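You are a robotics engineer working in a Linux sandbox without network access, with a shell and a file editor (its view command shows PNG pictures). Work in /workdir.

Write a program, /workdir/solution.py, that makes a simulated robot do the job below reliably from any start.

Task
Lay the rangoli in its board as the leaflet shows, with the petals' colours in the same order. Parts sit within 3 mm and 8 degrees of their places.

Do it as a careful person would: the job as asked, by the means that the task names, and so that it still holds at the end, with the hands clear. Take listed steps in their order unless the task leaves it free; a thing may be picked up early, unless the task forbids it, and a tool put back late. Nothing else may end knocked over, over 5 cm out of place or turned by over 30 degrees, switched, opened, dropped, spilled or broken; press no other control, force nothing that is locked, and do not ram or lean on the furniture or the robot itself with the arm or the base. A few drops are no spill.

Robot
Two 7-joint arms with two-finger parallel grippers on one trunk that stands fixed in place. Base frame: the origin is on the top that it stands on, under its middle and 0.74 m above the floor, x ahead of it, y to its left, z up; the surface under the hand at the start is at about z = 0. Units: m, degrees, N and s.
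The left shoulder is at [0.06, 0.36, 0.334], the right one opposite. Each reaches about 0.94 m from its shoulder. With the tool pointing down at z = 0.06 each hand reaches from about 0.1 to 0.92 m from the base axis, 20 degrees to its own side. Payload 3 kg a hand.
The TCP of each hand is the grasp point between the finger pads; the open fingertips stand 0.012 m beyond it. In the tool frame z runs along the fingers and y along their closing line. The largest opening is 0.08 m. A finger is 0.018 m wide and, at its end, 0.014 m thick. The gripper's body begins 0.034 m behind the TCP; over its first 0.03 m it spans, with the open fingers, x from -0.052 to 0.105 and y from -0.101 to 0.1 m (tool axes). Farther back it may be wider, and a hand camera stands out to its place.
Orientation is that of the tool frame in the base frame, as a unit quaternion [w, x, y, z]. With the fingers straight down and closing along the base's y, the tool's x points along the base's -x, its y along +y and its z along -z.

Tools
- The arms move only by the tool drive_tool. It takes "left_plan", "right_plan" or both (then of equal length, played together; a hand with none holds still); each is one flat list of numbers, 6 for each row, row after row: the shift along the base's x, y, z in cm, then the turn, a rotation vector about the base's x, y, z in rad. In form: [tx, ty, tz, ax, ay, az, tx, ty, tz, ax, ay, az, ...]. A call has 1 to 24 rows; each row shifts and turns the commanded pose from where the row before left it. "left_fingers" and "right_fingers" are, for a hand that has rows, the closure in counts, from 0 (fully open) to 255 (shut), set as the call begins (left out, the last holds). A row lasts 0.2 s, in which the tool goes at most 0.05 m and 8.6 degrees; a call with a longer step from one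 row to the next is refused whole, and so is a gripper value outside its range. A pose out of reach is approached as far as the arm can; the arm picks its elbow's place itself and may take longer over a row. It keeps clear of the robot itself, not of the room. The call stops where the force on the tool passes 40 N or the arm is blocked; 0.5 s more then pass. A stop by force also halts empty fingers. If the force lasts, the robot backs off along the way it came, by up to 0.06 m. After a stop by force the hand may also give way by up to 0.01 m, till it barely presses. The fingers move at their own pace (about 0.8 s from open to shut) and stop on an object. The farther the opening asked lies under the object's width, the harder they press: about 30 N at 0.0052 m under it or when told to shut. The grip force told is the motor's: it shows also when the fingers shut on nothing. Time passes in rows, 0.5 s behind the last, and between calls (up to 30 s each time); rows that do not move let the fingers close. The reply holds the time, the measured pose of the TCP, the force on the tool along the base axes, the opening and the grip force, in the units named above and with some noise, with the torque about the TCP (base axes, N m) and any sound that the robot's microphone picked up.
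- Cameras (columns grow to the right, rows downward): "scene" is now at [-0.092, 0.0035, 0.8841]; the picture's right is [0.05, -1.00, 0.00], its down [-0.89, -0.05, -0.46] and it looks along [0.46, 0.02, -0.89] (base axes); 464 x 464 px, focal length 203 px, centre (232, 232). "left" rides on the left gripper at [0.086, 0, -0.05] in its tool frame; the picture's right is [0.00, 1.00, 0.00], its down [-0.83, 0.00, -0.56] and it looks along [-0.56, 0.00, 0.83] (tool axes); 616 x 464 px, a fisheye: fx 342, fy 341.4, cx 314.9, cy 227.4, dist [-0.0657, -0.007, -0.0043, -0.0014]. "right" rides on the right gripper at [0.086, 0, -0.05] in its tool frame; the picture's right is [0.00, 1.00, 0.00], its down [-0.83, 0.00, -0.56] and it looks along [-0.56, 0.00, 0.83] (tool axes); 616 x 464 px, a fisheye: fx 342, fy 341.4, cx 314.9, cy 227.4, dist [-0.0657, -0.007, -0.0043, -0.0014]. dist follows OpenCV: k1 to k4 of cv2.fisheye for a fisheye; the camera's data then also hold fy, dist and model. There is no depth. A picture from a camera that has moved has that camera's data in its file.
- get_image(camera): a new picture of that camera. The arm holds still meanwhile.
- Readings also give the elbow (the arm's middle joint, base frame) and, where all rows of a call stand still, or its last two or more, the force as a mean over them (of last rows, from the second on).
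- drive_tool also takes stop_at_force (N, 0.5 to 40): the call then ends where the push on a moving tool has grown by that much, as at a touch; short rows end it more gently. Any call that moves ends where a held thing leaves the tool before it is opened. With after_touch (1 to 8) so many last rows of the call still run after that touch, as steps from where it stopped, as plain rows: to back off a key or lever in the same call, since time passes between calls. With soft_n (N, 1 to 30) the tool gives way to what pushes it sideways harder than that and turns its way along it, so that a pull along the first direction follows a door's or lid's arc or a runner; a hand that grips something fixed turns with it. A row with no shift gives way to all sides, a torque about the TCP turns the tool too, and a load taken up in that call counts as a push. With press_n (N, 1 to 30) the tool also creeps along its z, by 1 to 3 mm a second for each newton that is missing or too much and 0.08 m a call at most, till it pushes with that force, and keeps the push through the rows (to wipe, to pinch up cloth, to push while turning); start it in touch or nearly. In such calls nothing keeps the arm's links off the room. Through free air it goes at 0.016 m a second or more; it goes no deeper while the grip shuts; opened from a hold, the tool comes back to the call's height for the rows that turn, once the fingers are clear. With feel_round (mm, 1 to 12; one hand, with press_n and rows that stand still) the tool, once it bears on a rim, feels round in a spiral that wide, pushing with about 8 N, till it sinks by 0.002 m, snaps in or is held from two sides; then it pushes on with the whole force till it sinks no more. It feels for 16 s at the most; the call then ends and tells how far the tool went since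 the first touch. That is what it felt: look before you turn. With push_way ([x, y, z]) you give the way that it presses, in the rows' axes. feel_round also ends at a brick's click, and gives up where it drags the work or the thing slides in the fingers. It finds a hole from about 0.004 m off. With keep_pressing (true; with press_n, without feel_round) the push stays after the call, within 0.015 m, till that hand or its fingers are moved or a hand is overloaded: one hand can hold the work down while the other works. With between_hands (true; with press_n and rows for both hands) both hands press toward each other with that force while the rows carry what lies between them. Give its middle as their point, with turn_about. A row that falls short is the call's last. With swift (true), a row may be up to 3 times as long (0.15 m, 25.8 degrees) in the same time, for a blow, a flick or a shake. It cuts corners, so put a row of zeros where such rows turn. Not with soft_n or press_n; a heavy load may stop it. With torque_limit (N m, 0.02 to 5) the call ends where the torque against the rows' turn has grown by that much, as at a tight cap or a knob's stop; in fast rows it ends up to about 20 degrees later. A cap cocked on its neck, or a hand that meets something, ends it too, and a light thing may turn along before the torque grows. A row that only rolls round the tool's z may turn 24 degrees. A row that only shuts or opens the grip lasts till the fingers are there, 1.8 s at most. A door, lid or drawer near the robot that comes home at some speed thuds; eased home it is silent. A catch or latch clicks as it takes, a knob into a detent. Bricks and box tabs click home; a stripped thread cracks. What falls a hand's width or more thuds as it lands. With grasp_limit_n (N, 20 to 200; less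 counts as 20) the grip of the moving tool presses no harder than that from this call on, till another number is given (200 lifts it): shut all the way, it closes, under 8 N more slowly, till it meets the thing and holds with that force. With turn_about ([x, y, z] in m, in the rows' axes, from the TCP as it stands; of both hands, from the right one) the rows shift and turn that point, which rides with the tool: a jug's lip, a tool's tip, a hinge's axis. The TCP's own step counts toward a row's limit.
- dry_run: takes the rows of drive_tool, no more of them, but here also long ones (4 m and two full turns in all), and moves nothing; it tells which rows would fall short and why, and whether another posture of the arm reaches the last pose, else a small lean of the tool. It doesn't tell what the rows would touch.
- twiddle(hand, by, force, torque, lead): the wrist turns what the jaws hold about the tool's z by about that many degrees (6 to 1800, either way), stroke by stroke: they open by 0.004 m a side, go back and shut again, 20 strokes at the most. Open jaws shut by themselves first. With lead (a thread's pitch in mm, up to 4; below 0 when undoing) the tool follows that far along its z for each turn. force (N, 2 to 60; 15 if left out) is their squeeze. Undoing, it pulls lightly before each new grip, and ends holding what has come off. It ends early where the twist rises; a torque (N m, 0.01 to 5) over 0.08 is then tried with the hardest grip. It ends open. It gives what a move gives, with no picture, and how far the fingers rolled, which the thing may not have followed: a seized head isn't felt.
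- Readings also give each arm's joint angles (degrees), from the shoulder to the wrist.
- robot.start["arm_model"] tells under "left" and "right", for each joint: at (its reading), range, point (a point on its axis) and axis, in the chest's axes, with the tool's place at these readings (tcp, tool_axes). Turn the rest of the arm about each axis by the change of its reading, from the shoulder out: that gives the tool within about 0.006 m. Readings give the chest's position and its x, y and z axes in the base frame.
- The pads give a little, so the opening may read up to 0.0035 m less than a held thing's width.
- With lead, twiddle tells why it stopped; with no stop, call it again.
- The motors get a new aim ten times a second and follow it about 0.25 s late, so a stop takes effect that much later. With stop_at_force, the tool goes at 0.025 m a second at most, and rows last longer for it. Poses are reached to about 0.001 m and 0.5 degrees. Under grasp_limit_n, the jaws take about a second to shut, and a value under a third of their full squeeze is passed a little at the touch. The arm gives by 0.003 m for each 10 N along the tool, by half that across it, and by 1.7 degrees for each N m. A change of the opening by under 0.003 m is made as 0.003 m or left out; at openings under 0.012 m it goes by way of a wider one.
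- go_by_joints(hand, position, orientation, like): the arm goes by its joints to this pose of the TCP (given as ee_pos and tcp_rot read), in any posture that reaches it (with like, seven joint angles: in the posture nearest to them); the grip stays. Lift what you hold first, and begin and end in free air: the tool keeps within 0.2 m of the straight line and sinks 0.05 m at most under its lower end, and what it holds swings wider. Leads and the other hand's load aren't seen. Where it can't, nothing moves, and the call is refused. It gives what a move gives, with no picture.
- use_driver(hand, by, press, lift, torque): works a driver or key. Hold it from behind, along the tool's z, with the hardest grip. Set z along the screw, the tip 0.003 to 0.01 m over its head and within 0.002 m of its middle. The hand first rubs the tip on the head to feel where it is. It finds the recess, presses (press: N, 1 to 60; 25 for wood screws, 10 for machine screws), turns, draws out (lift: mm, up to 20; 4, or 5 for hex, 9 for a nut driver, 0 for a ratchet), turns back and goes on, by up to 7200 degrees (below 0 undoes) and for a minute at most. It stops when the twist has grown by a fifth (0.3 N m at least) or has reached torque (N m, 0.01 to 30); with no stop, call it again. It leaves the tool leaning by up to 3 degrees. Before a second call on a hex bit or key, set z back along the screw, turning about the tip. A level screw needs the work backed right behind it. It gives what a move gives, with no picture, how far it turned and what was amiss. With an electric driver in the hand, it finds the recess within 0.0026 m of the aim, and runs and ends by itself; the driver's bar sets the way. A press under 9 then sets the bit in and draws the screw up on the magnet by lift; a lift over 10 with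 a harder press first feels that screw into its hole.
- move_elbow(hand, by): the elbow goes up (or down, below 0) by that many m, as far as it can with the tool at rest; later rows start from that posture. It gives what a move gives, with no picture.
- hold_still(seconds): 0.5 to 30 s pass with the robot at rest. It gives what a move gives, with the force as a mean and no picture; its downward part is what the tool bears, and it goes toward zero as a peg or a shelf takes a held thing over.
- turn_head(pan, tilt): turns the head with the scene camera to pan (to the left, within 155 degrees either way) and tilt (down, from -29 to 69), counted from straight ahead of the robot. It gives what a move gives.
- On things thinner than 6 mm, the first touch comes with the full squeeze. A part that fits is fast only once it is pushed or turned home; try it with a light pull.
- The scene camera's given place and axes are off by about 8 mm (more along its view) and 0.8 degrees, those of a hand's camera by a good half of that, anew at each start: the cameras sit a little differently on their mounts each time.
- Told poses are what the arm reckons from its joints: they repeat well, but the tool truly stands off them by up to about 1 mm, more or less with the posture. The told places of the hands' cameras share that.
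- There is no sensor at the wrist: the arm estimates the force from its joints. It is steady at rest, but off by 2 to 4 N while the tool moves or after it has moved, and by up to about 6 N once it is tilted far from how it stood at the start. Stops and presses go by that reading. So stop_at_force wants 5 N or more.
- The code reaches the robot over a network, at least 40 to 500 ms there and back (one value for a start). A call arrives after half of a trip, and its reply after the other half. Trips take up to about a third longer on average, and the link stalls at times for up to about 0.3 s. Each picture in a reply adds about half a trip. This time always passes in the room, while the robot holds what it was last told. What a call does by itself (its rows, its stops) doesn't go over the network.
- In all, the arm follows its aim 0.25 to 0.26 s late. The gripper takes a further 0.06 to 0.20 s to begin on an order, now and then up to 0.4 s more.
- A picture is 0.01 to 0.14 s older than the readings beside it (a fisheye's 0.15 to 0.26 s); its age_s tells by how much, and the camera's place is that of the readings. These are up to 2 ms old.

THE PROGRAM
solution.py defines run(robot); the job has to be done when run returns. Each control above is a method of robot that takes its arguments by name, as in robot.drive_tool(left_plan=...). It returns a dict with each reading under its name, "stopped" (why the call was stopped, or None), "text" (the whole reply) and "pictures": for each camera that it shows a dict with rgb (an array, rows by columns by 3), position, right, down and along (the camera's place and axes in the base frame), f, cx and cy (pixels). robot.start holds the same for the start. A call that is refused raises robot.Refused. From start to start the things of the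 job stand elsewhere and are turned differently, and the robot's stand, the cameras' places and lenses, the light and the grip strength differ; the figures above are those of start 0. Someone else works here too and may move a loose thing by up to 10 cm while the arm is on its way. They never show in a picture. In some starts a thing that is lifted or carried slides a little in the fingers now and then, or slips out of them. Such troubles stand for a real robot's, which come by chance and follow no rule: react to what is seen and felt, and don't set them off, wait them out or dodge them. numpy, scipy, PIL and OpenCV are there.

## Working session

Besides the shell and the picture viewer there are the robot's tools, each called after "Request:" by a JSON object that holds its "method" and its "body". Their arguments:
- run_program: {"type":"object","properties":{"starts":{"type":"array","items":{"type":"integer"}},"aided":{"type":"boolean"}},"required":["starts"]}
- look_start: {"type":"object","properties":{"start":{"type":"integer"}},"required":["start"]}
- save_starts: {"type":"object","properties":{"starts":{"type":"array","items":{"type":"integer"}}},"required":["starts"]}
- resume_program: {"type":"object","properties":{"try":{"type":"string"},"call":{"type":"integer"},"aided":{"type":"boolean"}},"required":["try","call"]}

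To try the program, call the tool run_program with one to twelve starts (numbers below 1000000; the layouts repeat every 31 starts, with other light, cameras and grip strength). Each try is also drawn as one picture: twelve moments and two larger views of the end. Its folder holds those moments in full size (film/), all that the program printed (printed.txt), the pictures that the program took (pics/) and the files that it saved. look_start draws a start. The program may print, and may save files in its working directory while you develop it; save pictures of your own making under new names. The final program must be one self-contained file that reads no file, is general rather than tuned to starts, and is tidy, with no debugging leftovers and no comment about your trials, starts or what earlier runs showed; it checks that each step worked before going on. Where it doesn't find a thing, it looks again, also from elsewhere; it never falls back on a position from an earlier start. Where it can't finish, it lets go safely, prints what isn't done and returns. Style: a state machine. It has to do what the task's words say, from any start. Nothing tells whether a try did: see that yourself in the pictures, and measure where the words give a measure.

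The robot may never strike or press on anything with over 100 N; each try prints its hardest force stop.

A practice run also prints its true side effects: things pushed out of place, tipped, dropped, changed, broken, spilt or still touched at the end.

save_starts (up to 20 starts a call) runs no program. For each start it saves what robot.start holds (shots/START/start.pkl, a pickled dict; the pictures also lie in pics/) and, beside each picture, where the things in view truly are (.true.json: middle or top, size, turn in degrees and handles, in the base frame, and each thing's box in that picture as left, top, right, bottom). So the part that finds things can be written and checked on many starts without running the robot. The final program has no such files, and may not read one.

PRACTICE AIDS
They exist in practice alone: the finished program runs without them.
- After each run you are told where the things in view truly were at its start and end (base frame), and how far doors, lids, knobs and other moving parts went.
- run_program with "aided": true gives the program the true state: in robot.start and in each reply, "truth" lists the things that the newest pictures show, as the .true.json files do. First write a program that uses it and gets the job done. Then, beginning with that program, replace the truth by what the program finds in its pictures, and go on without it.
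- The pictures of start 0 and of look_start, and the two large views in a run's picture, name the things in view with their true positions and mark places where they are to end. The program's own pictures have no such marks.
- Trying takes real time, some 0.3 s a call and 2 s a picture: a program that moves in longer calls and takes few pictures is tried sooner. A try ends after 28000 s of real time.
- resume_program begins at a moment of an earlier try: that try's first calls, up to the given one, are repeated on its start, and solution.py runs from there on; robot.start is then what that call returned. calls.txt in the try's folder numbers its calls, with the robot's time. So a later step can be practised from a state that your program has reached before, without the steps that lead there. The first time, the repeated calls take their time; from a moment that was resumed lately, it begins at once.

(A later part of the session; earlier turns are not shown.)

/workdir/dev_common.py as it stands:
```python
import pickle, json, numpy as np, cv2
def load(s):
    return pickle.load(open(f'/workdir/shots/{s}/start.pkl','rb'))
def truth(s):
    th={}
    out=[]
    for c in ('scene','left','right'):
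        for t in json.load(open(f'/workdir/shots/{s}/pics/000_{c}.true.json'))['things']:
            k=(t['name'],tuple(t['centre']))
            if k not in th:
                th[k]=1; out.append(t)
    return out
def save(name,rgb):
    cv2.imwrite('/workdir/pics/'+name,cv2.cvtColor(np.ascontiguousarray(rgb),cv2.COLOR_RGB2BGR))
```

View /workdir/pics/hands0.png

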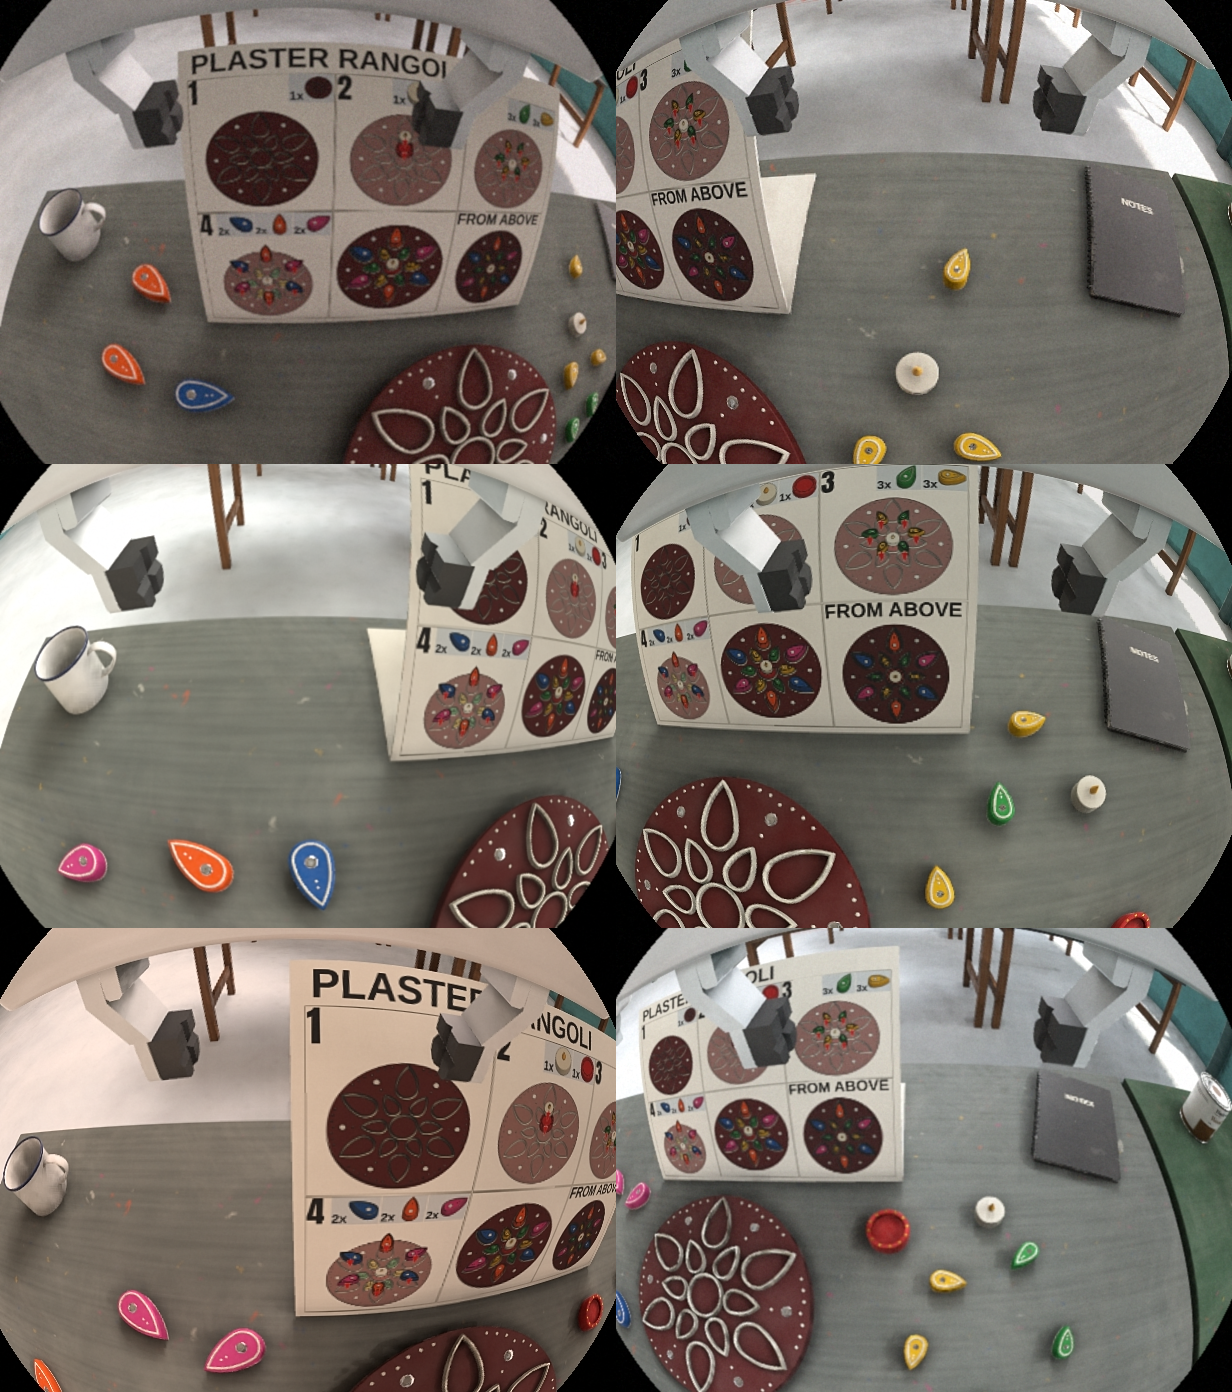

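```bash
cd /workdir; cat >> dev_common.py <<'E'
def project(cam,P):
    P=np.asarray(P,float)
    d=P-np.asarray(cam['position'])
    x=d@np.asarray(cam['right']); y=d@np.asarray(cam['down']); z=d@np.asarray(cam['along'])
    if cam.get('model')=='fisheye':
        r=np.hypot(x,y); th=np.arctan2(r,z); k=cam['dist']; t2=th*th
        td=th*(1+t2*(k[0]+t2*(k[1]+t2*(k[2]+t2*k[3]))))
        s=td/np.maximum(r,1e-9)
        s=np.where(th<1.35,s,1e4)
        return np.stack([cam['cx']+cam['f']*x*s,cam['cy']+cam['fy']*y*s],-1)
    return np.stack([cam['cx']+cam['f']*x/z,cam['cy']+cam['f']*y/z],-1)
def rect(cam,o,u,v,nu,nv):
    U,V=np.meshgrid(np.arange(nu),np.arange(nv))
    P=np.asarray(o)+U[...,None]*np.asarray(u)+V[...,None]*np.asarray(v)
    uv=project(cam,P).astype(np.float32)
    return cv2.remap(cam['rgb'],uv[...,0],uv[...,1],cv2.INTER_CUBIC)
E
python3 -c "
from dev_common import *
ims=[]
for s in range(31):
    d=load(s); T=truth(s)
    l=[t for t in T if 'leaflet' in t['name']][0]
    a=np.radians(l['yaw']); u=np.array([np.cos(a),np.sin(a),0]); n=np.array([-np.sin(a),np.cos(a),0])
    c=np.array(l['centre']);c[2]=0
    bot=c-n*0.0965; top=c+np.array([0,0,.265]); v=(bot-top)/np.linalg.norm(bot-top)
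    tgt=bot+u*0.1-v*0.07
    cams=[d['pictures'][k] for k in ('left','right')]
    cam=min(cams,key=lambda c:abs(c['position'][1]-tgt[1]))
    r=0.001
    im=rect(cam,top-u*0.22+v*0.12,u*r,v*r,440,180)
    cv2.putText(im,str(s),(5,170),0,0.7,(0,255,0),2)
    ims.append(im)
ims.append(ims[0]*0)
save('leaf.png',np.vstack([np.hstack(ims[i*4:i*4+4]) for i in range(8)]))
"
```

```text
(no output)
```

View /workdir/pics/leaf.png

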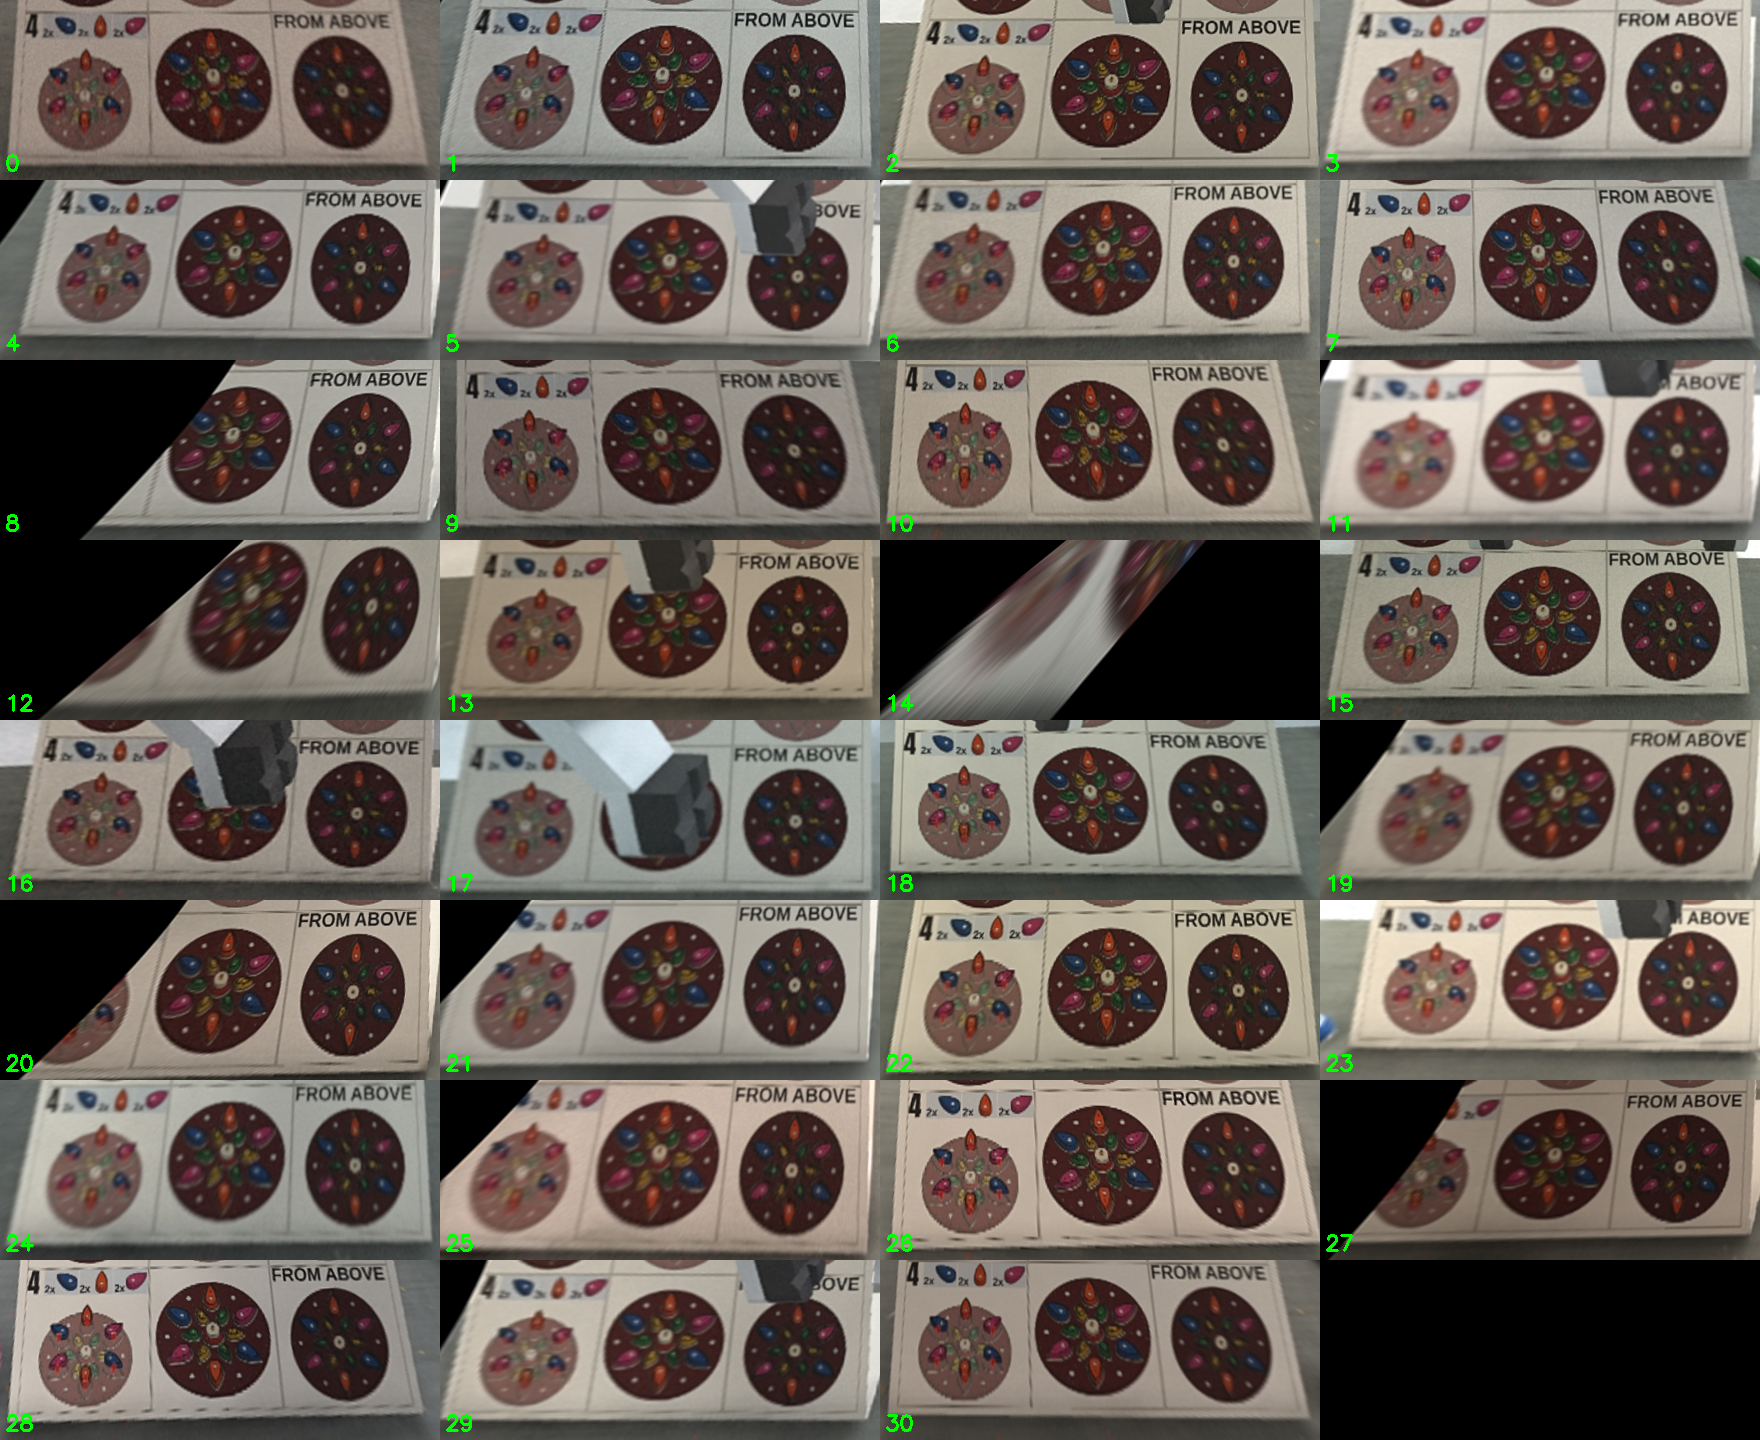

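```bash
cd /workdir; cat > solution.py <<'E'
import numpy as np, pickle, os, time
from scipy.spatial.transform import Rotation as Rot
DOWN=np.diag([-1.,1,-1])
def Rz(a): return Rot.from_euler('z',a,degrees=True).as_matrix()
def Ry(a): return Rot.from_euler('y',a,degrees=True).as_matrix()
def run(robot):
    print(os.getcwd(), [m for m in dir(robot) if not m.startswith('_')])
    st={'r':robot.start}; log=[]
    def pose(h):
        r=st['r']; q=r[h+'_tcp_rot']
        return np.array(r[h+'_ee_pos']),Rot.from_quat([q[1],q[2],q[3],q[0]]).as_matrix()
    def move(h,p,R,**kw):
        p0,R0=pose(h); d=np.array(p)-p0; rv=Rot.from_matrix(R@R0.T).as_rotvec()
        n=int(max(1,np.ceil(np.linalg.norm(d)/0.045),np.ceil(np.degrees(np.linalg.norm(rv))/8)))
        row=list(d*100/n)+list(rv/n)
        while n>0:
            k=min(n,24); n-=k
            t=time.time()
            r=robot.drive_tool(**{h+'_plan':[float(x) for x in row*k]},**kw); st['r']=r
        p1,R1=pose(h)
        print('move',h,np.round(p,3),'err',np.round((p1-p)*1000,2),np.round(np.degrees(Rot.from_matrix(R1@R.T).as_rotvec()),2),r['stopped'],list(r['pictures']),r[h+'_joint angles'],r['clock'],round(time.time()-t,2))
        return r
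    def snap(h):
        r=robot.get_image(camera=h); 
        if not log: print(r.keys(), r['text'])
        log.append((h,r,st['r']))
        return r
    r=move('left',[0.35,0.40,0.3],DOWN); print(r['text']); print(r.keys())
    B=np.array([0.365,-0.065,0.02])
    for yaw,dz in ((0,0.2),(0,0.12),(60,0.12),(120,0.12),(-60,0.12),(-120,0.12),(0,0.06)):
        move('right',B+[0,0,dz],Rz(yaw)@DOWN); snap('right')
    move('right',B+[0.03,0,0.2],Ry(30)@DOWN); snap('right')
    move('right',B+[0.09,0,0.03],DOWN); snap('right')
    move('right',B+[0.09,0,0.1],DOWN)
    move('right',[0.344,-0.405,0.1],DOWN); snap('right')
    move('right',[0.344,-0.405,0.05],DOWN); snap('right')
    move('right',[0.344,-0.405,0.1],DOWN)
    move('right',[0.511,-0.306,0.06],DOWN); snap('right')
    move('right',[0.4,-0.4,0.25],DOWN)
    move('left',[0.337,0.205,0.05],Rz(-101)@DOWN); snap('left')
    move('left',[0.337,0.205,0.05],Rz(-11)@DOWN); snap('left')
    move('left',[0.337,0.205,0.25],Rz(0)@DOWN)
    r=robot.dry_run(right_plan=[-26.5,-8.4,-23,0,0,0]); print(r)
    r=robot.dry_run(left_plan=[10,-70,-20,0,0,0]); print(r)
    r=robot.dry_run(left_plan=[0,0,0,0,0,1.5]*4); print(r)
    r=robot.turn_head(pan=0,tilt=69); print(r.keys(), list(r['pictures']), r['text'])
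    pickle.dump(log,open('log.pkl','wb'))
E
```

```text
(no output)
```

Request:
{"method": "run_program", "body": {"starts": [0], "aided": true}}

```text
start 0: the program ran to its end; ended at 62 s after 37 calls; force stops 0; side effects: none; picture: runs/004_start0/film.png
truly, at the start (base frame, m): rangoli board middle [0.365, -0.065, 0.012], turned -95.0 degrees; small yellow petal middle [0.438, -0.357, 0.01], turned -117.0 degrees; small green petal middle [0.156, -0.155, 0.01], turned -101.0 degrees; small yellow petal middle [0.432, -0.264, 0.01], turned 160.0 degrees; small green petal middle [0.337, -0.263, 0.01], turned 175.0 degrees; small yellow petal middle [0.617, -0.347, 0.01], turned -23.0 degrees; small green petal middle [0.36, -0.323, 0.01], turned 167.0 degrees; large pink petal middle [0.198, 0.229, 0.01], turned -11.0 degrees; large orange petal middle [0.602, 0.323, 0.01], turned -125.0 degrees; large blue petal middle [0.337, 0.205, 0.01], turned -101.0 degrees; large pink petal middle [0.29, 0.356, 0.01], turned 23.0 degrees; large orange petal middle [0.487, 0.345, 0.01], turned -119.0 degrees; large blue petal middle [0.465, 0.236, 0.01], turned -86.0 degrees; lamp dish middle [0.344, -0.405, 0.01], turned -164.0 degrees; tea light middle [0.511, -0.306, 0.017], turned -152.0 degrees; leaflet middle [0.659, 0.032, 0.133], turned -89.0 degrees
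truly, at the end (base frame, m): rangoli board middle [0.365, -0.065, 0.012], turned -95.0 degrees; small yellow petal middle [0.438, -0.357, 0.01], turned -117.0 degrees; small green petal middle [0.156, -0.155, 0.01], turned -101.0 degrees; small yellow petal middle [0.432, -0.264, 0.01], turned 160.0 degrees; small green petal middle [0.337, -0.263, 0.01], turned 175.0 degrees; small yellow petal middle [0.617, -0.347, 0.01], turned -23.0 degrees; small green petal middle [0.36, -0.323, 0.01], turned 167.0 degrees; large pink petal middle [0.198, 0.229, 0.01], turned -11.0 degrees; large orange petal middle [0.602, 0.323, 0.01], turned -125.0 degrees; large blue petal middle [0.337, 0.205, 0.01], turned -101.0 degrees; large pink petal middle [0.29, 0.356, 0.01], turned 23.0 degrees; large orange petal middle [0.487, 0.345, 0.01], turned -119.0 degrees; large blue petal middle [0.465, 0.236, 0.01], turned -86.0 degrees; lamp dish middle [0.344, -0.405, 0.01], turned -164.0 degrees; tea light middle [0.511, -0.306, 0.017], turned -152.0 degrees; leaflet middle [0.659, 0.032, 0.133], turned -89.0 degrees
: 0, 'foot_top_z': [0.0, 0.02]}, {'name': 'large pink petal', 'centre': [0.198, 0.229, 0.01], 'size': [0.067, 0.038, 0.02], 'yaw': -11.0, 'tilt': 0, 'foot_top_z': [0.0, 0.02]}, {'name': 'large orange petal', 'centre': [0.602, 0.323, 0.01], 'size': [0.067, 0.038, 0.02], 'yaw': -125.0, 'tilt': 0, 'foot_top_z': [0.0, 0.02]}, {'name': 'large blue petal', 'centre': [0.337, 0.205, 0.01], 'size': [0.067, 0.038, 0.02], 'yaw': -101.0, 'tilt': 0, 'foot_top_z': [0.0, 0.02]}, {'name': 'large pink petal', 'centre': [0.29, 0.356, 0.01], 'size': [0.067, 0.038, 0.02], 'yaw': 23.0, 'tilt': 0, 'foot_top_z': [0.0, 0.02]}, {'name': 'large orange petal', 'centre': [0.487, 0.345, 0.01], 'size':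 [0.067, 0.038, 0.02], 'yaw': -119.0, 'tilt': 0, 'foot_top_z': [0.0, 0.02]}, {'name': 'large blue petal', 'centre': [0.465, 0.236, 0.01], 'size': [0.067, 0.038, 0.02], 'yaw': -86.0, 'tilt': 0, 'foot_top_z': [0.0, 0.02]}, {'name': 'lamp dish', 'centre': [0.344, -0.405, 0.01], 'size': [0.052, 0.052, 0.02], 'yaw': -164.0, 'tilt': 0, 'foot_top_z': [0.0, 0.02]}, {'name': 'tea light', 'centre': [0.511, -0.306, 0.017], 'size': [0.037, 0.037, 0.033], 'yaw': -152.0, 'tilt': 0, 'foot_top_z': [0.0, 0.033]}, {'name': 'leaflet', 'centre': [0.659, 0.032, 0.133], 'size': [0.42, 0.193, 0.265], 'yaw': -89.0, 'tilt': 0, 'foot_top_z': [0.0, 0.265]}], 'pictures': {}}
dict_keys(['stopped', 'text', 'clock', 'left_ee_pos', 'left_tcp_rot', 'left_contact_force', 'left_wrist_torque', 'left_width', 'left_grasp_force', 'left_joint angles', 'left_elbow', 'right_ee_pos', 'right_tcp_rot', 'right_contact_force', 'right_wrist_torque', 'right_width', 'right_grasp_force', 'right_joint angles', 'right_elbow', 'chest position', 'chest axes', 'head pan, tilt', 'truth', 'pictures']) [] clock: 61.4
left_ee_pos: [0.3379, 0.2058, 0.2498]
left_tcp_rot: [-0.004, 0.002, 1.0, 0.002]
left_contact_force: [-0.9, 0.2, 0.2]
left_wrist_torque: [-0.01, -0.11, 0.15]
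left_width: 0.0799
left_grasp_force: 0.1
left_joint angles: [151.5, 62.3, -121.6, 160.9, 51.6, 73.6, -11.7]
left_elbow: [-0.1351, 0.174, 0.5189]
right_ee_pos: [0.4003, -0.3996, 0.2502]
right_tcp_rot: [0.001, 0.001, 1.0, 0.0]
right_contact_force: [0.3, -0.4, -1.1]
right_wrist_torque: [0.07, 0.09, -0.02]
right_width: 0.0799
right_grasp_force: 0.0
right_joint angles: [119.0, 50.1, -124.3, 158.4, 45.0, 64.0, -41.2]
right_elbow: [0.016, -0.1409, 0.5719]
chest position: [0.0001, 0.0001, 0.3341]
chest axes: [[1.0, 0.0, 0.0], [0.0, 1.0, 0.0], [0.0, 0.0, 1.0]]
head pan, tilt: [0.0, 68.7]
```

```bash
cd /workdir; ls runs/004_start0 runs/004_start0/pics; cut -c1-900 runs/004_start0/printed.txt | grep -v "^left_\|^right_\|^chest\|^head\|^clock" | head -60; head -20 runs/004_start0/calls.txt
```

```text
runs/004_start0:
calls.txt
film
film.png
log.pkl
pics
printed.txt
solution.py

runs/004_start0/pics:
000_left.json
000_left.png
000_right.json
000_right.png
000_scene.json
000_scene.png
003_right.json
003_right.png
006_right.json
006_right.png
008_right.json
008_right.png
011_right.json
011_right.png
014_right.json
014_right.png
017_right.json
017_right.png
019_right.json
019_right.png
022_right.json
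022_right.png
024_right.json
024_right.png
028_right.json
028_right.png
030_right.json
030_right.png
034_right.json
034_right.png
038_left.json
038_left.png
040_left.json
040_left.png
/workdir/runs/004_start0 ['Refused', 'start']
move left [0.35 0.4  0.3 ] err [-0.6 -0.7 -0.8] [-0.34 -0.11  0.  ] None [] [5.1, -48.1, -13.0, 164.3, -10.5, 63.4, 1.0] 2.1 1.16
left joints allow a turn about the tool's z of: [250.0, -180.0]
dict_keys(['stopped', 'text', 'clock', 'left_ee_pos', 'left_tcp_rot', 'left_contact_force', 'left_wrist_torque', 'left_width', 'left_grasp_force', 'left_joint angles', 'left_elbow', 'right_ee_pos', 'right_tcp_rot', 'right_contact_force', 'right_wrist_torque', 'right_width', 'right_grasp_force', 'right_joint angles', 'right_elbow', "left joints allow a turn about the tool's z of", 'chest position', 'chest axes', 'head pan, tilt', 'truth', 'pictures'])
move right [ 0.365 -0.065  0.22 ] err [-1.  -0.7  0.3] [-0.11 -0.11  0.  ] None [] [21.0, -12.3, 23.7, 149.7, 7.1, 41.9, 38.8] 4.5 1.22
dict_keys(['stopped', 'text', 'taken', 'truth', 'pictures']) taken
move right [ 0.365 -0.065  0.14 ] err [ 0.6 -0.3  0.3] [-0.11  0.    0.11] None [] [19.1, 0.6, 24.8, 151.8, -0.6, 27.8, 44.4] 6.3 0.86
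move right [ 0.365 -0.065  0.14 ] err [ 0.   0.1 -0.1] [-0.06  0.1   0.26] None [] [18.6, 0.7, 25.3, 151.8, -0.5, 27.7, -15.8] 9.2 1.61
move right [ 0.365 -0.065  0.14 ] err [ 0.1  0.3 -0.4] [-0.2   0.11 -0.1 ] None [] [18.1, 0.8, 25.9, 151.7, -0.9, 27.8, -75.2] 12.2 1.49
move right [ 0.365 -0.065  0.14 ] err [ 0.  -0.1 -0.4] [-0.14  0.21 -0.26] None [] [20.6, 0.7, 23.4, 151.8, -0.4, 27.8, 104.6] 18.1 2.96
move right [ 0.365 -0.065  0.14 ] err [-0.4  0.1  0.3] [-0.1  -0.06  0.1 ] None [] [136.8, 50.2, -87.0, 146.1, 67.1, 56.3, 118.7] 23.9 2.94
move right [ 0.365 -0.065  0.08 ] err [ 0.1  0.6 -0.6] [0.   0.23 0.11] None [] [119.0, 33.4, -65.5, 146.0, 61.1, 35.2, 1.5] 28.1 2.22
move right [ 0.395 -0.065  0.22 ] err [-0.1 -0.8  0.5] [-0.03 -0.45 -0.11] None [] [109.4, 23.7, -78.7, 125.9, 35.9, 82.0, 10.5] 30.3 0.9
move right [ 0.455 -0.065  0.05 ] err [-0.2  0.5 -0.4] [ 0.11  0.69 -0.23] None [] [98.5, 43.8, -56.0, 131.8, 64.0, 40.4, -5.9] 32.6 1.01
move right [ 0.455 -0.065  0.12 ] err [ 0.  -0.6  0.4] [-0.34 -0.34 -0.11] None [] [108.8, 37.0, -68.9, 135.0, 53.3, 43.8, 0.5] 34.5 0.89
move right [ 0.344 -0.405  0.1  ] err [ 1.1  0.8 -0.2] [ 0.11 -0.23  0.11] None [] [114.8, 20.3, -106.5, 171.7, 55.7, 23.9, -46.0] 37.7 1.68
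move right [ 0.344 -0.405  0.05 ] err [-0.6 -0.5 -0.1] [0.11 0.11 0.11] None [] [83.2, 30.1, -68.8, 165.2, 84.3, 28.1, -66.3] 40.1 1.02
move right [ 0.344 -0.405  0.1  ] err [-0.1  0.2  0.9] [0.11 0.23 0.  ] None [] [108.5, 31.5, -97.1, 170.0, 67.7, 34.3, -53.6] 42.1 0.81
move right [ 0.511 -0.306  0.06 ] err [-0.9 -0.3 -0.3] [ 0.   -0.23 -0.11] None [] [76.7, 41.3, -61.3, 139.6, 67.3, 38.8, -38.7] 44.7 1.34
move right [ 0.4  -0.4   0.25] err [ 0.3  0.3 -0.6] [ 0.11 -0.34  0.  ] None [] [119.1, 50.0, -124.3, 158.6, 45.1, 63.7, -41.3] 47.3 1.21
move left [0.337 0.205 0.05 ] err [ 0.2 -0.1 -0.2] [0.   0.   0.13] None [] [65.9, 10.2, -25.2, 166.0, 42.5, 6.5, -102.1] 51.0 2.13
move left [0.337 0.205 0.05 ] err [-0.4 -0.2 -0.2] [-0.14 -0.22 -0.02] None [] [84.5, 13.5, -40.2, 164.0, 58.8, 10.2, -24.2] 54.8 1.8
move left [0.337 0.205 0.25 ] err [ 1.   0.8 -0.2] [ 0.23  0.46 -0.23] None [] [151.5, 62.3, -121.6, 160.9, 51.6, 73.6, -11.7] 58.9 1.97
{'stopped': None, 'text': 'right hand would fall short: row 1 (row 1: joint 4 at its end (1 is at the shoulder); short by 0.231 m and 0.0 degrees; no clear posture reaches the last pose from here)', 'right hand would fall short': 'row 1 (row 1: joint 4 at its end (1 is at the shoulder); short by 0.231 m and 0.0 degrees; no clear posture reaches the last pose from here)', 'truth': [{'name': 'rangoli board', 'centre': [0.365, -0.065, 0.012], 'size': [0.304, 0.304, 0.023], 'yaw': -95.0, 'tilt': 0, 'foot_top_z': [0.0, 0.023]}, {'name': 'small yellow petal', 'centre': [0.438, -0.357, 0.01], 'size': [0.042, 0.024, 0.02], 'yaw': -117.0, 'tilt': 0, 'foot_top_z': [0.0, 0.02]}, {'name': 'small green petal', 'centre': [0.156, -0.155, 0.01], 'size': [0.042, 0.024, 0.02], 'yaw': -101.0, 'tilt': 0, 'foot_top_z': [0.0, 0.02]}, {'name': 'small yellow petal',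 'centre': [0.432, -0.264, 0.01], 'size': [0.0
{'stopped': None, 'text': 'left hand would fall short: row 1 (row 1: the arm would meet the other arm; short by 0.292 m and 0.0 degrees; no clear posture reaches the last pose from here)', 'left hand would fall short': 'row 1 (row 1: the arm would meet the other arm; short by 0.292 m and 0.0 degrees; no clear posture reaches the last pose from here)', 'truth': [{'name': 'rangoli board', 'centre': [0.365, -0.065, 0.012], 'size': [0.304, 0.304, 0.023], 'yaw': -95.0, 'tilt': 0, 'foot_top_z': [0.0, 0.023]}, {'name': 'small yellow petal', 'centre': [0.438, -0.357, 0.01], 'size': [0.042, 0.024, 0.02], 'yaw': -117.0, 'tilt': 0, 'foot_top_z': [0.0, 0.02]}, {'name': 'small green petal', 'centre': [0.156, -0.155, 0.01], 'size': [0.042, 0.024, 0.02], 'yaw': -101.0, 'tilt': 0, 'foot_top_z': [0.0, 0.02]}, {'name': 'small yellow petal', 'centre': [0.432, -0.264, 0.01], 'size': [0.042, 0.024, 0.02], 'y
{'stopped': None, 'text': "left hand would fall short: row 2, 3, 4 (row 2: the arm would meet the robot's body; short by 0.0 m and 34.0 degrees; another posture of the arm reaches the last pose)", 'left hand would fall short': "row 2, 3, 4 (row 2: the arm would meet the robot's body; short by 0.0 m and 34.0 degrees; another posture of the arm reaches the last pose)", 'truth': [{'name': 'rangoli board', 'centre': [0.365, -0.065, 0.012], 'size': [0.304, 0.304, 0.023], 'yaw': -95.0, 'tilt': 0, 'foot_top_z': [0.0, 0.023]}, {'name': 'small yellow petal', 'centre': [0.438, -0.357, 0.01], 'size': [0.042, 0.024, 0.02], 'yaw': -117.0, 'tilt': 0, 'foot_top_z': [0.0, 0.02]}, {'name': 'small green petal', 'centre': [0.156, -0.155, 0.01], 'size': [0.042, 0.024, 0.02], 'yaw': -101.0, 'tilt': 0, 'foot_top_z': [0.0, 0.02]}, {'name': 'small yellow petal', 'centre':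 [0.432, -0.264, 0.01], 'size': [0.042, 
dict_keys(['stopped', 'text', 'clock', 'left_ee_pos', 'left_tcp_rot', 'left_contact_force', 'left_wrist_torque', 'left_width', 'left_grasp_force', 'left_joint angles', 'left_elbow', 'right_ee_pos', 'right_tcp_rot', 'right_contact_force', 'right_wrist_torque', 'right_width', 'right_grasp_force', 'right_joint angles', 'right_elbow', 'chest position', 'chest axes', 'head pan, tilt', 'truth', 'pictures']) [] clock: 61.4
1 2.1 s drive_tool
2 4.5 s drive_tool
3 4.8 s get_image
4 6.3 s drive_tool
5 6.6 s get_image
6 9.2 s drive_tool
7 9.5 s get_image
8 12.2 s drive_tool
9 12.6 s get_image
10 18.1 s drive_tool
11 18.5 s get_image
12 23.9 s drive_tool
13 24.2 s get_image
14 28.1 s drive_tool
15 28.5 s get_image
16 30.3 s drive_tool
17 30.6 s get_image
18 32.6 s drive_tool
19 33.0 s get_image
20 34.5 s drive_tool
```

View /workdir/runs/004_start0/film.png

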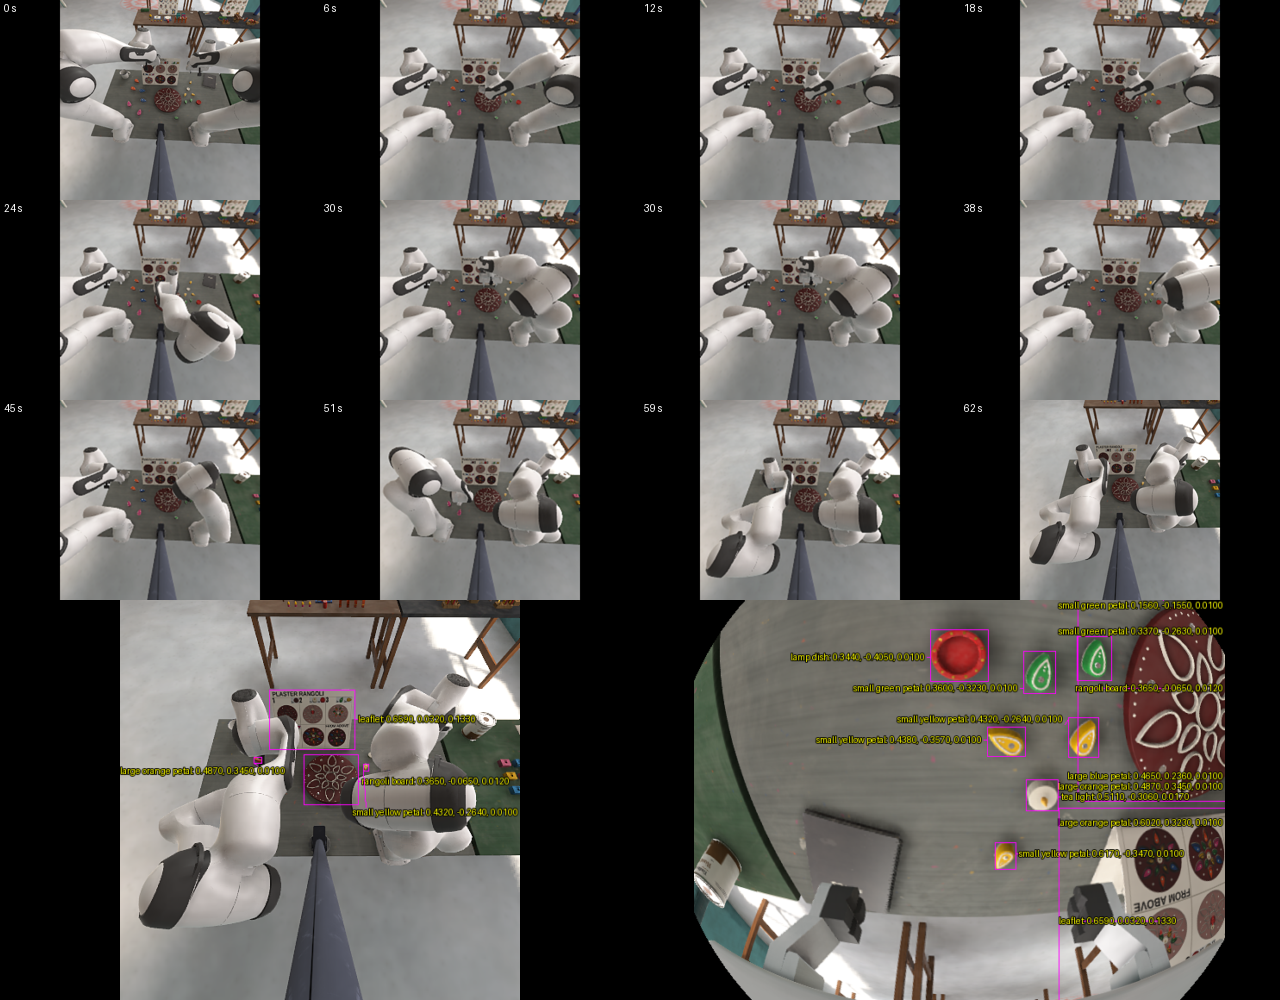

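```bash
cd /workdir; python3 -c "
from dev_common import *
L=pickle.load(open('runs/004_start0/log.pkl','rb'))
ims=[r['pictures'][h]['rgb'][::-1,::-1] for h,r,_ in L]
print(len(ims)); print({k:v for k,v in L[1][1]['pictures']['right'].items() if k!='rgb'}); print({k:v for k,v in L[1][2].items() if k not in ('truth','text')})
save('c0.png',np.vstack([np.hstack([ims[i] for i in row]) for row in ((0,1,6),(7,8,10),(11,12,13))]))
"
```

```text
14
{'position': array([ 0.2794, -0.0654,  0.1912]), 'right': array([-7.0e-04,  1.0e+00, -1.6e-03]), 'down': array([0.8271, 0.0015, 0.5622]), 'along': array([ 0.5622, -0.0009, -0.8271]), 'f': 342.0, 'cx': 314.9, 'cy': 227.4, 'fy': 341.4, 'dist': array([-0.0657, -0.007 , -0.0043, -0.0014]), 'model': 'fisheye', 'age_s': 0.203}
{'stopped': None, 'clock': 6.3, 'left_ee_pos': [0.3495, 0.3995, 0.2995], 'left_tcp_rot': [0.0, 0.0, 1.0, 0.0], 'left_contact_force': [-0.6, -0.2, 0.7], 'left_wrist_torque': [0.05, -0.05, 0.14], 'left_width': 0.0799, 'left_grasp_force': 0.1, 'left_joint angles': [5.1, -48.0, -12.8, 164.2, -10.6, 63.5, 1.2], 'left_elbow': [-0.1191, 0.3941, 0.6051], 'right_ee_pos': [0.3656, -0.0653, 0.1403], 'right_tcp_rot': [0.0, -0.001, 1.0, -0.001], 'right_contact_force': [-0.2, -0.8, -1.1], 'right_wrist_torque': [0.04, 0.01, 0.06], 'right_width': 0.0799, 'right_grasp_force': 0.0, 'right_joint angles': [19.1, 0.6, 24.8, 151.8, -0.6, 27.8, 44.4], 'right_elbow': [0.123, -0.3022, 0.6489], "right joints allow a turn about the tool's z of": [70.0, -250.0], 'chest position': [0.0001, 0.0001, 0.3341], 'chest axes': [[1.0, 0.0, 0.0], [0.0, 1.0, 0.0], [0.0, 0.0, 1.0]], 'head pan, tilt': [3.0, 62.8], 'pictures': {}}
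```

View /workdir/pics/c0.png

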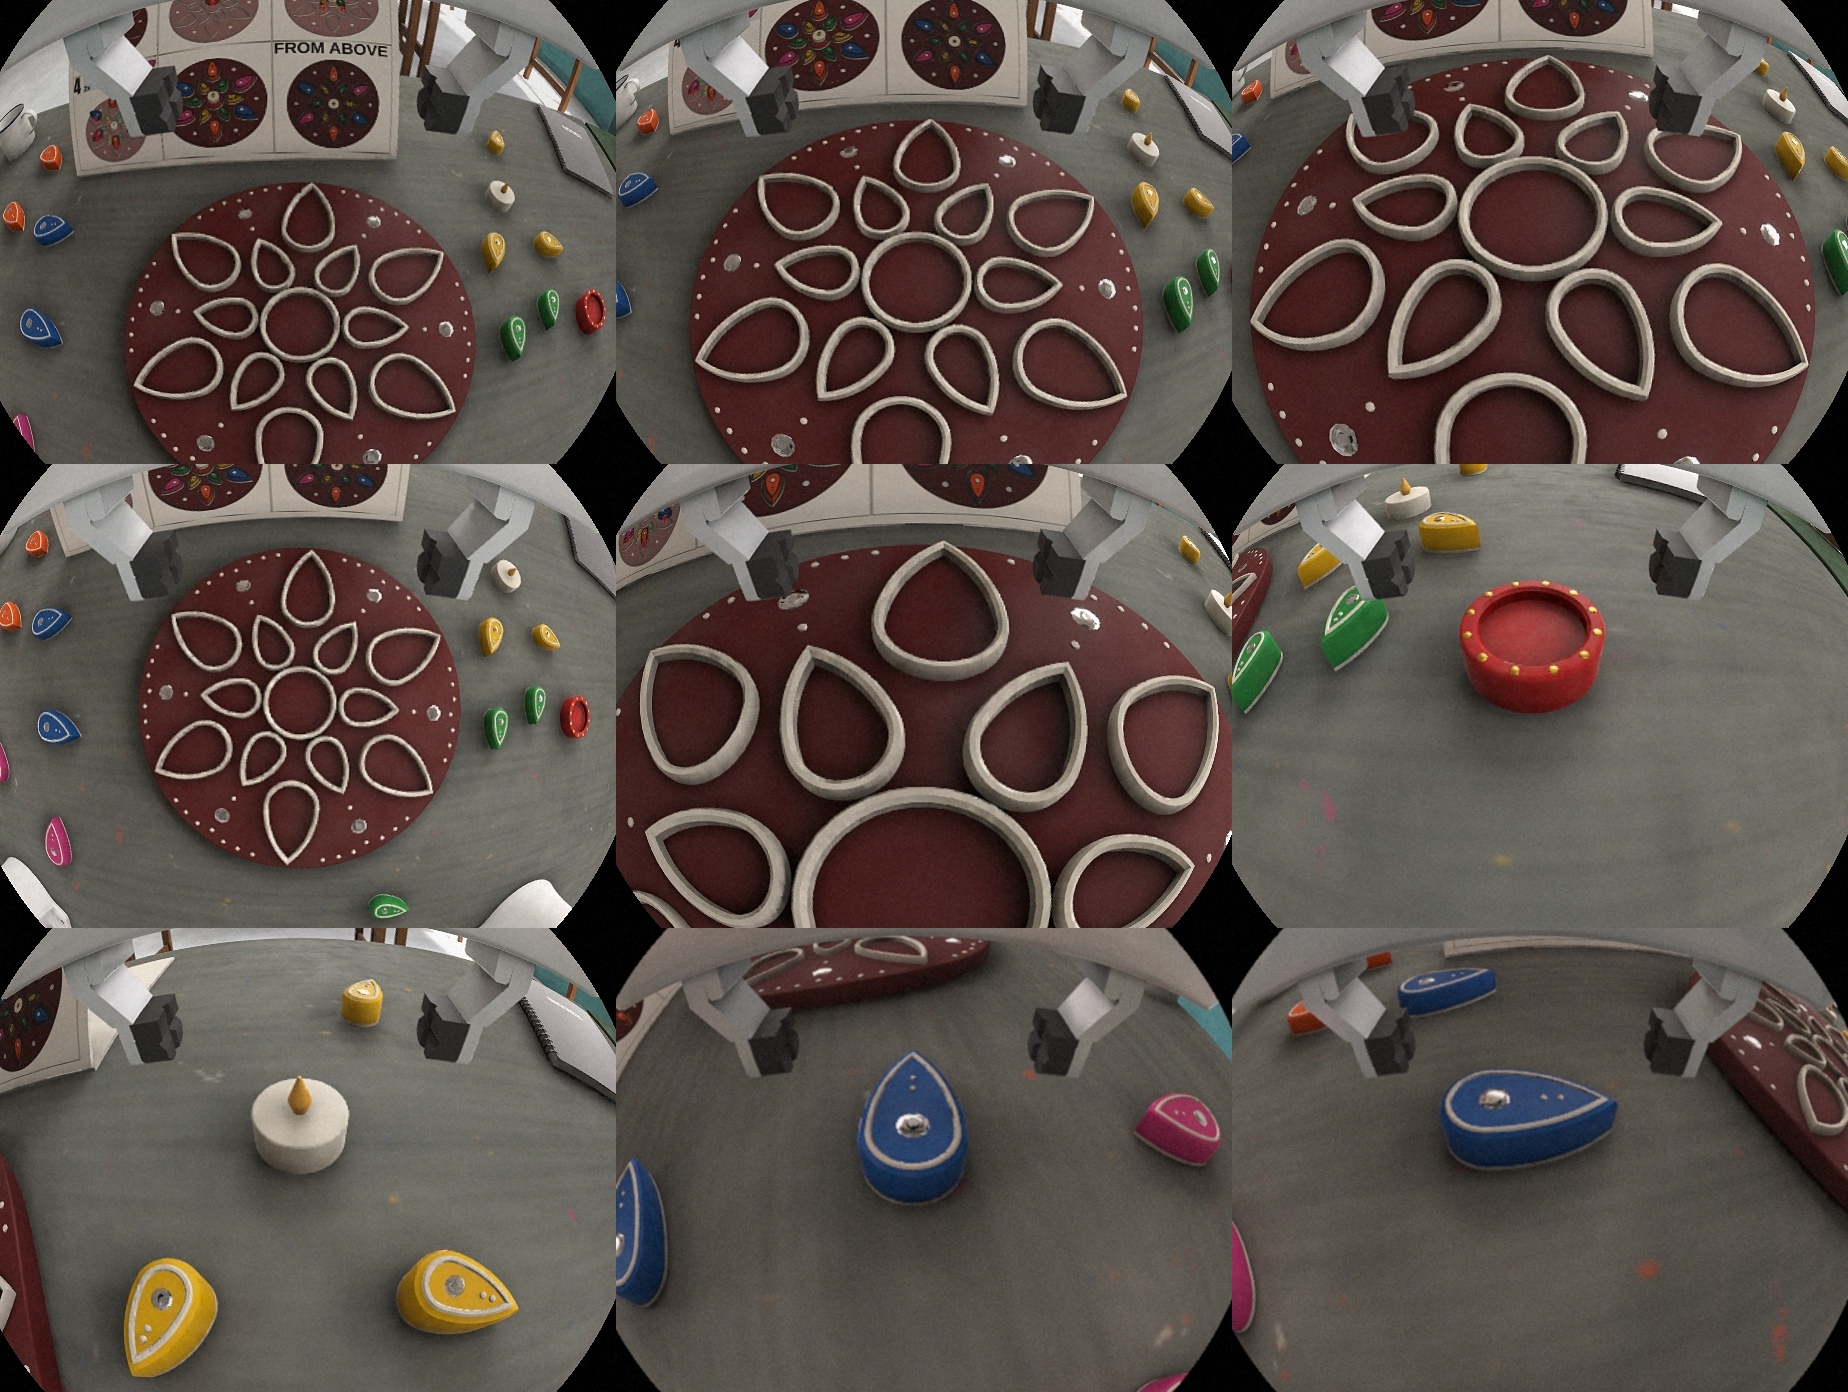

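```bash
cd /workdir; python3 -c "
from dev_common import *
L=pickle.load(open('runs/004_start0/log.pkl','rb'))
C=[r['pictures'][h] for h,r,_ in L]
ims=[c['rgb'][::-1,::-1] for c in C]
def z(i,x,y,w=200,h=150,k=4): return cv2.resize(ims[i][y:y+h,x:x+w],None,fx=k,fy=k,interpolation=cv2.INTER_CUBIC)
save('c1.png',np.vstack([np.hstack([z(8,220,70),z(8,160,180)]),np.hstack([z(10,200,105),z(11,200,120)]),np.hstack([z(12,200,125),z(13,195,120)])]))
"
```

```text
(no output)
```

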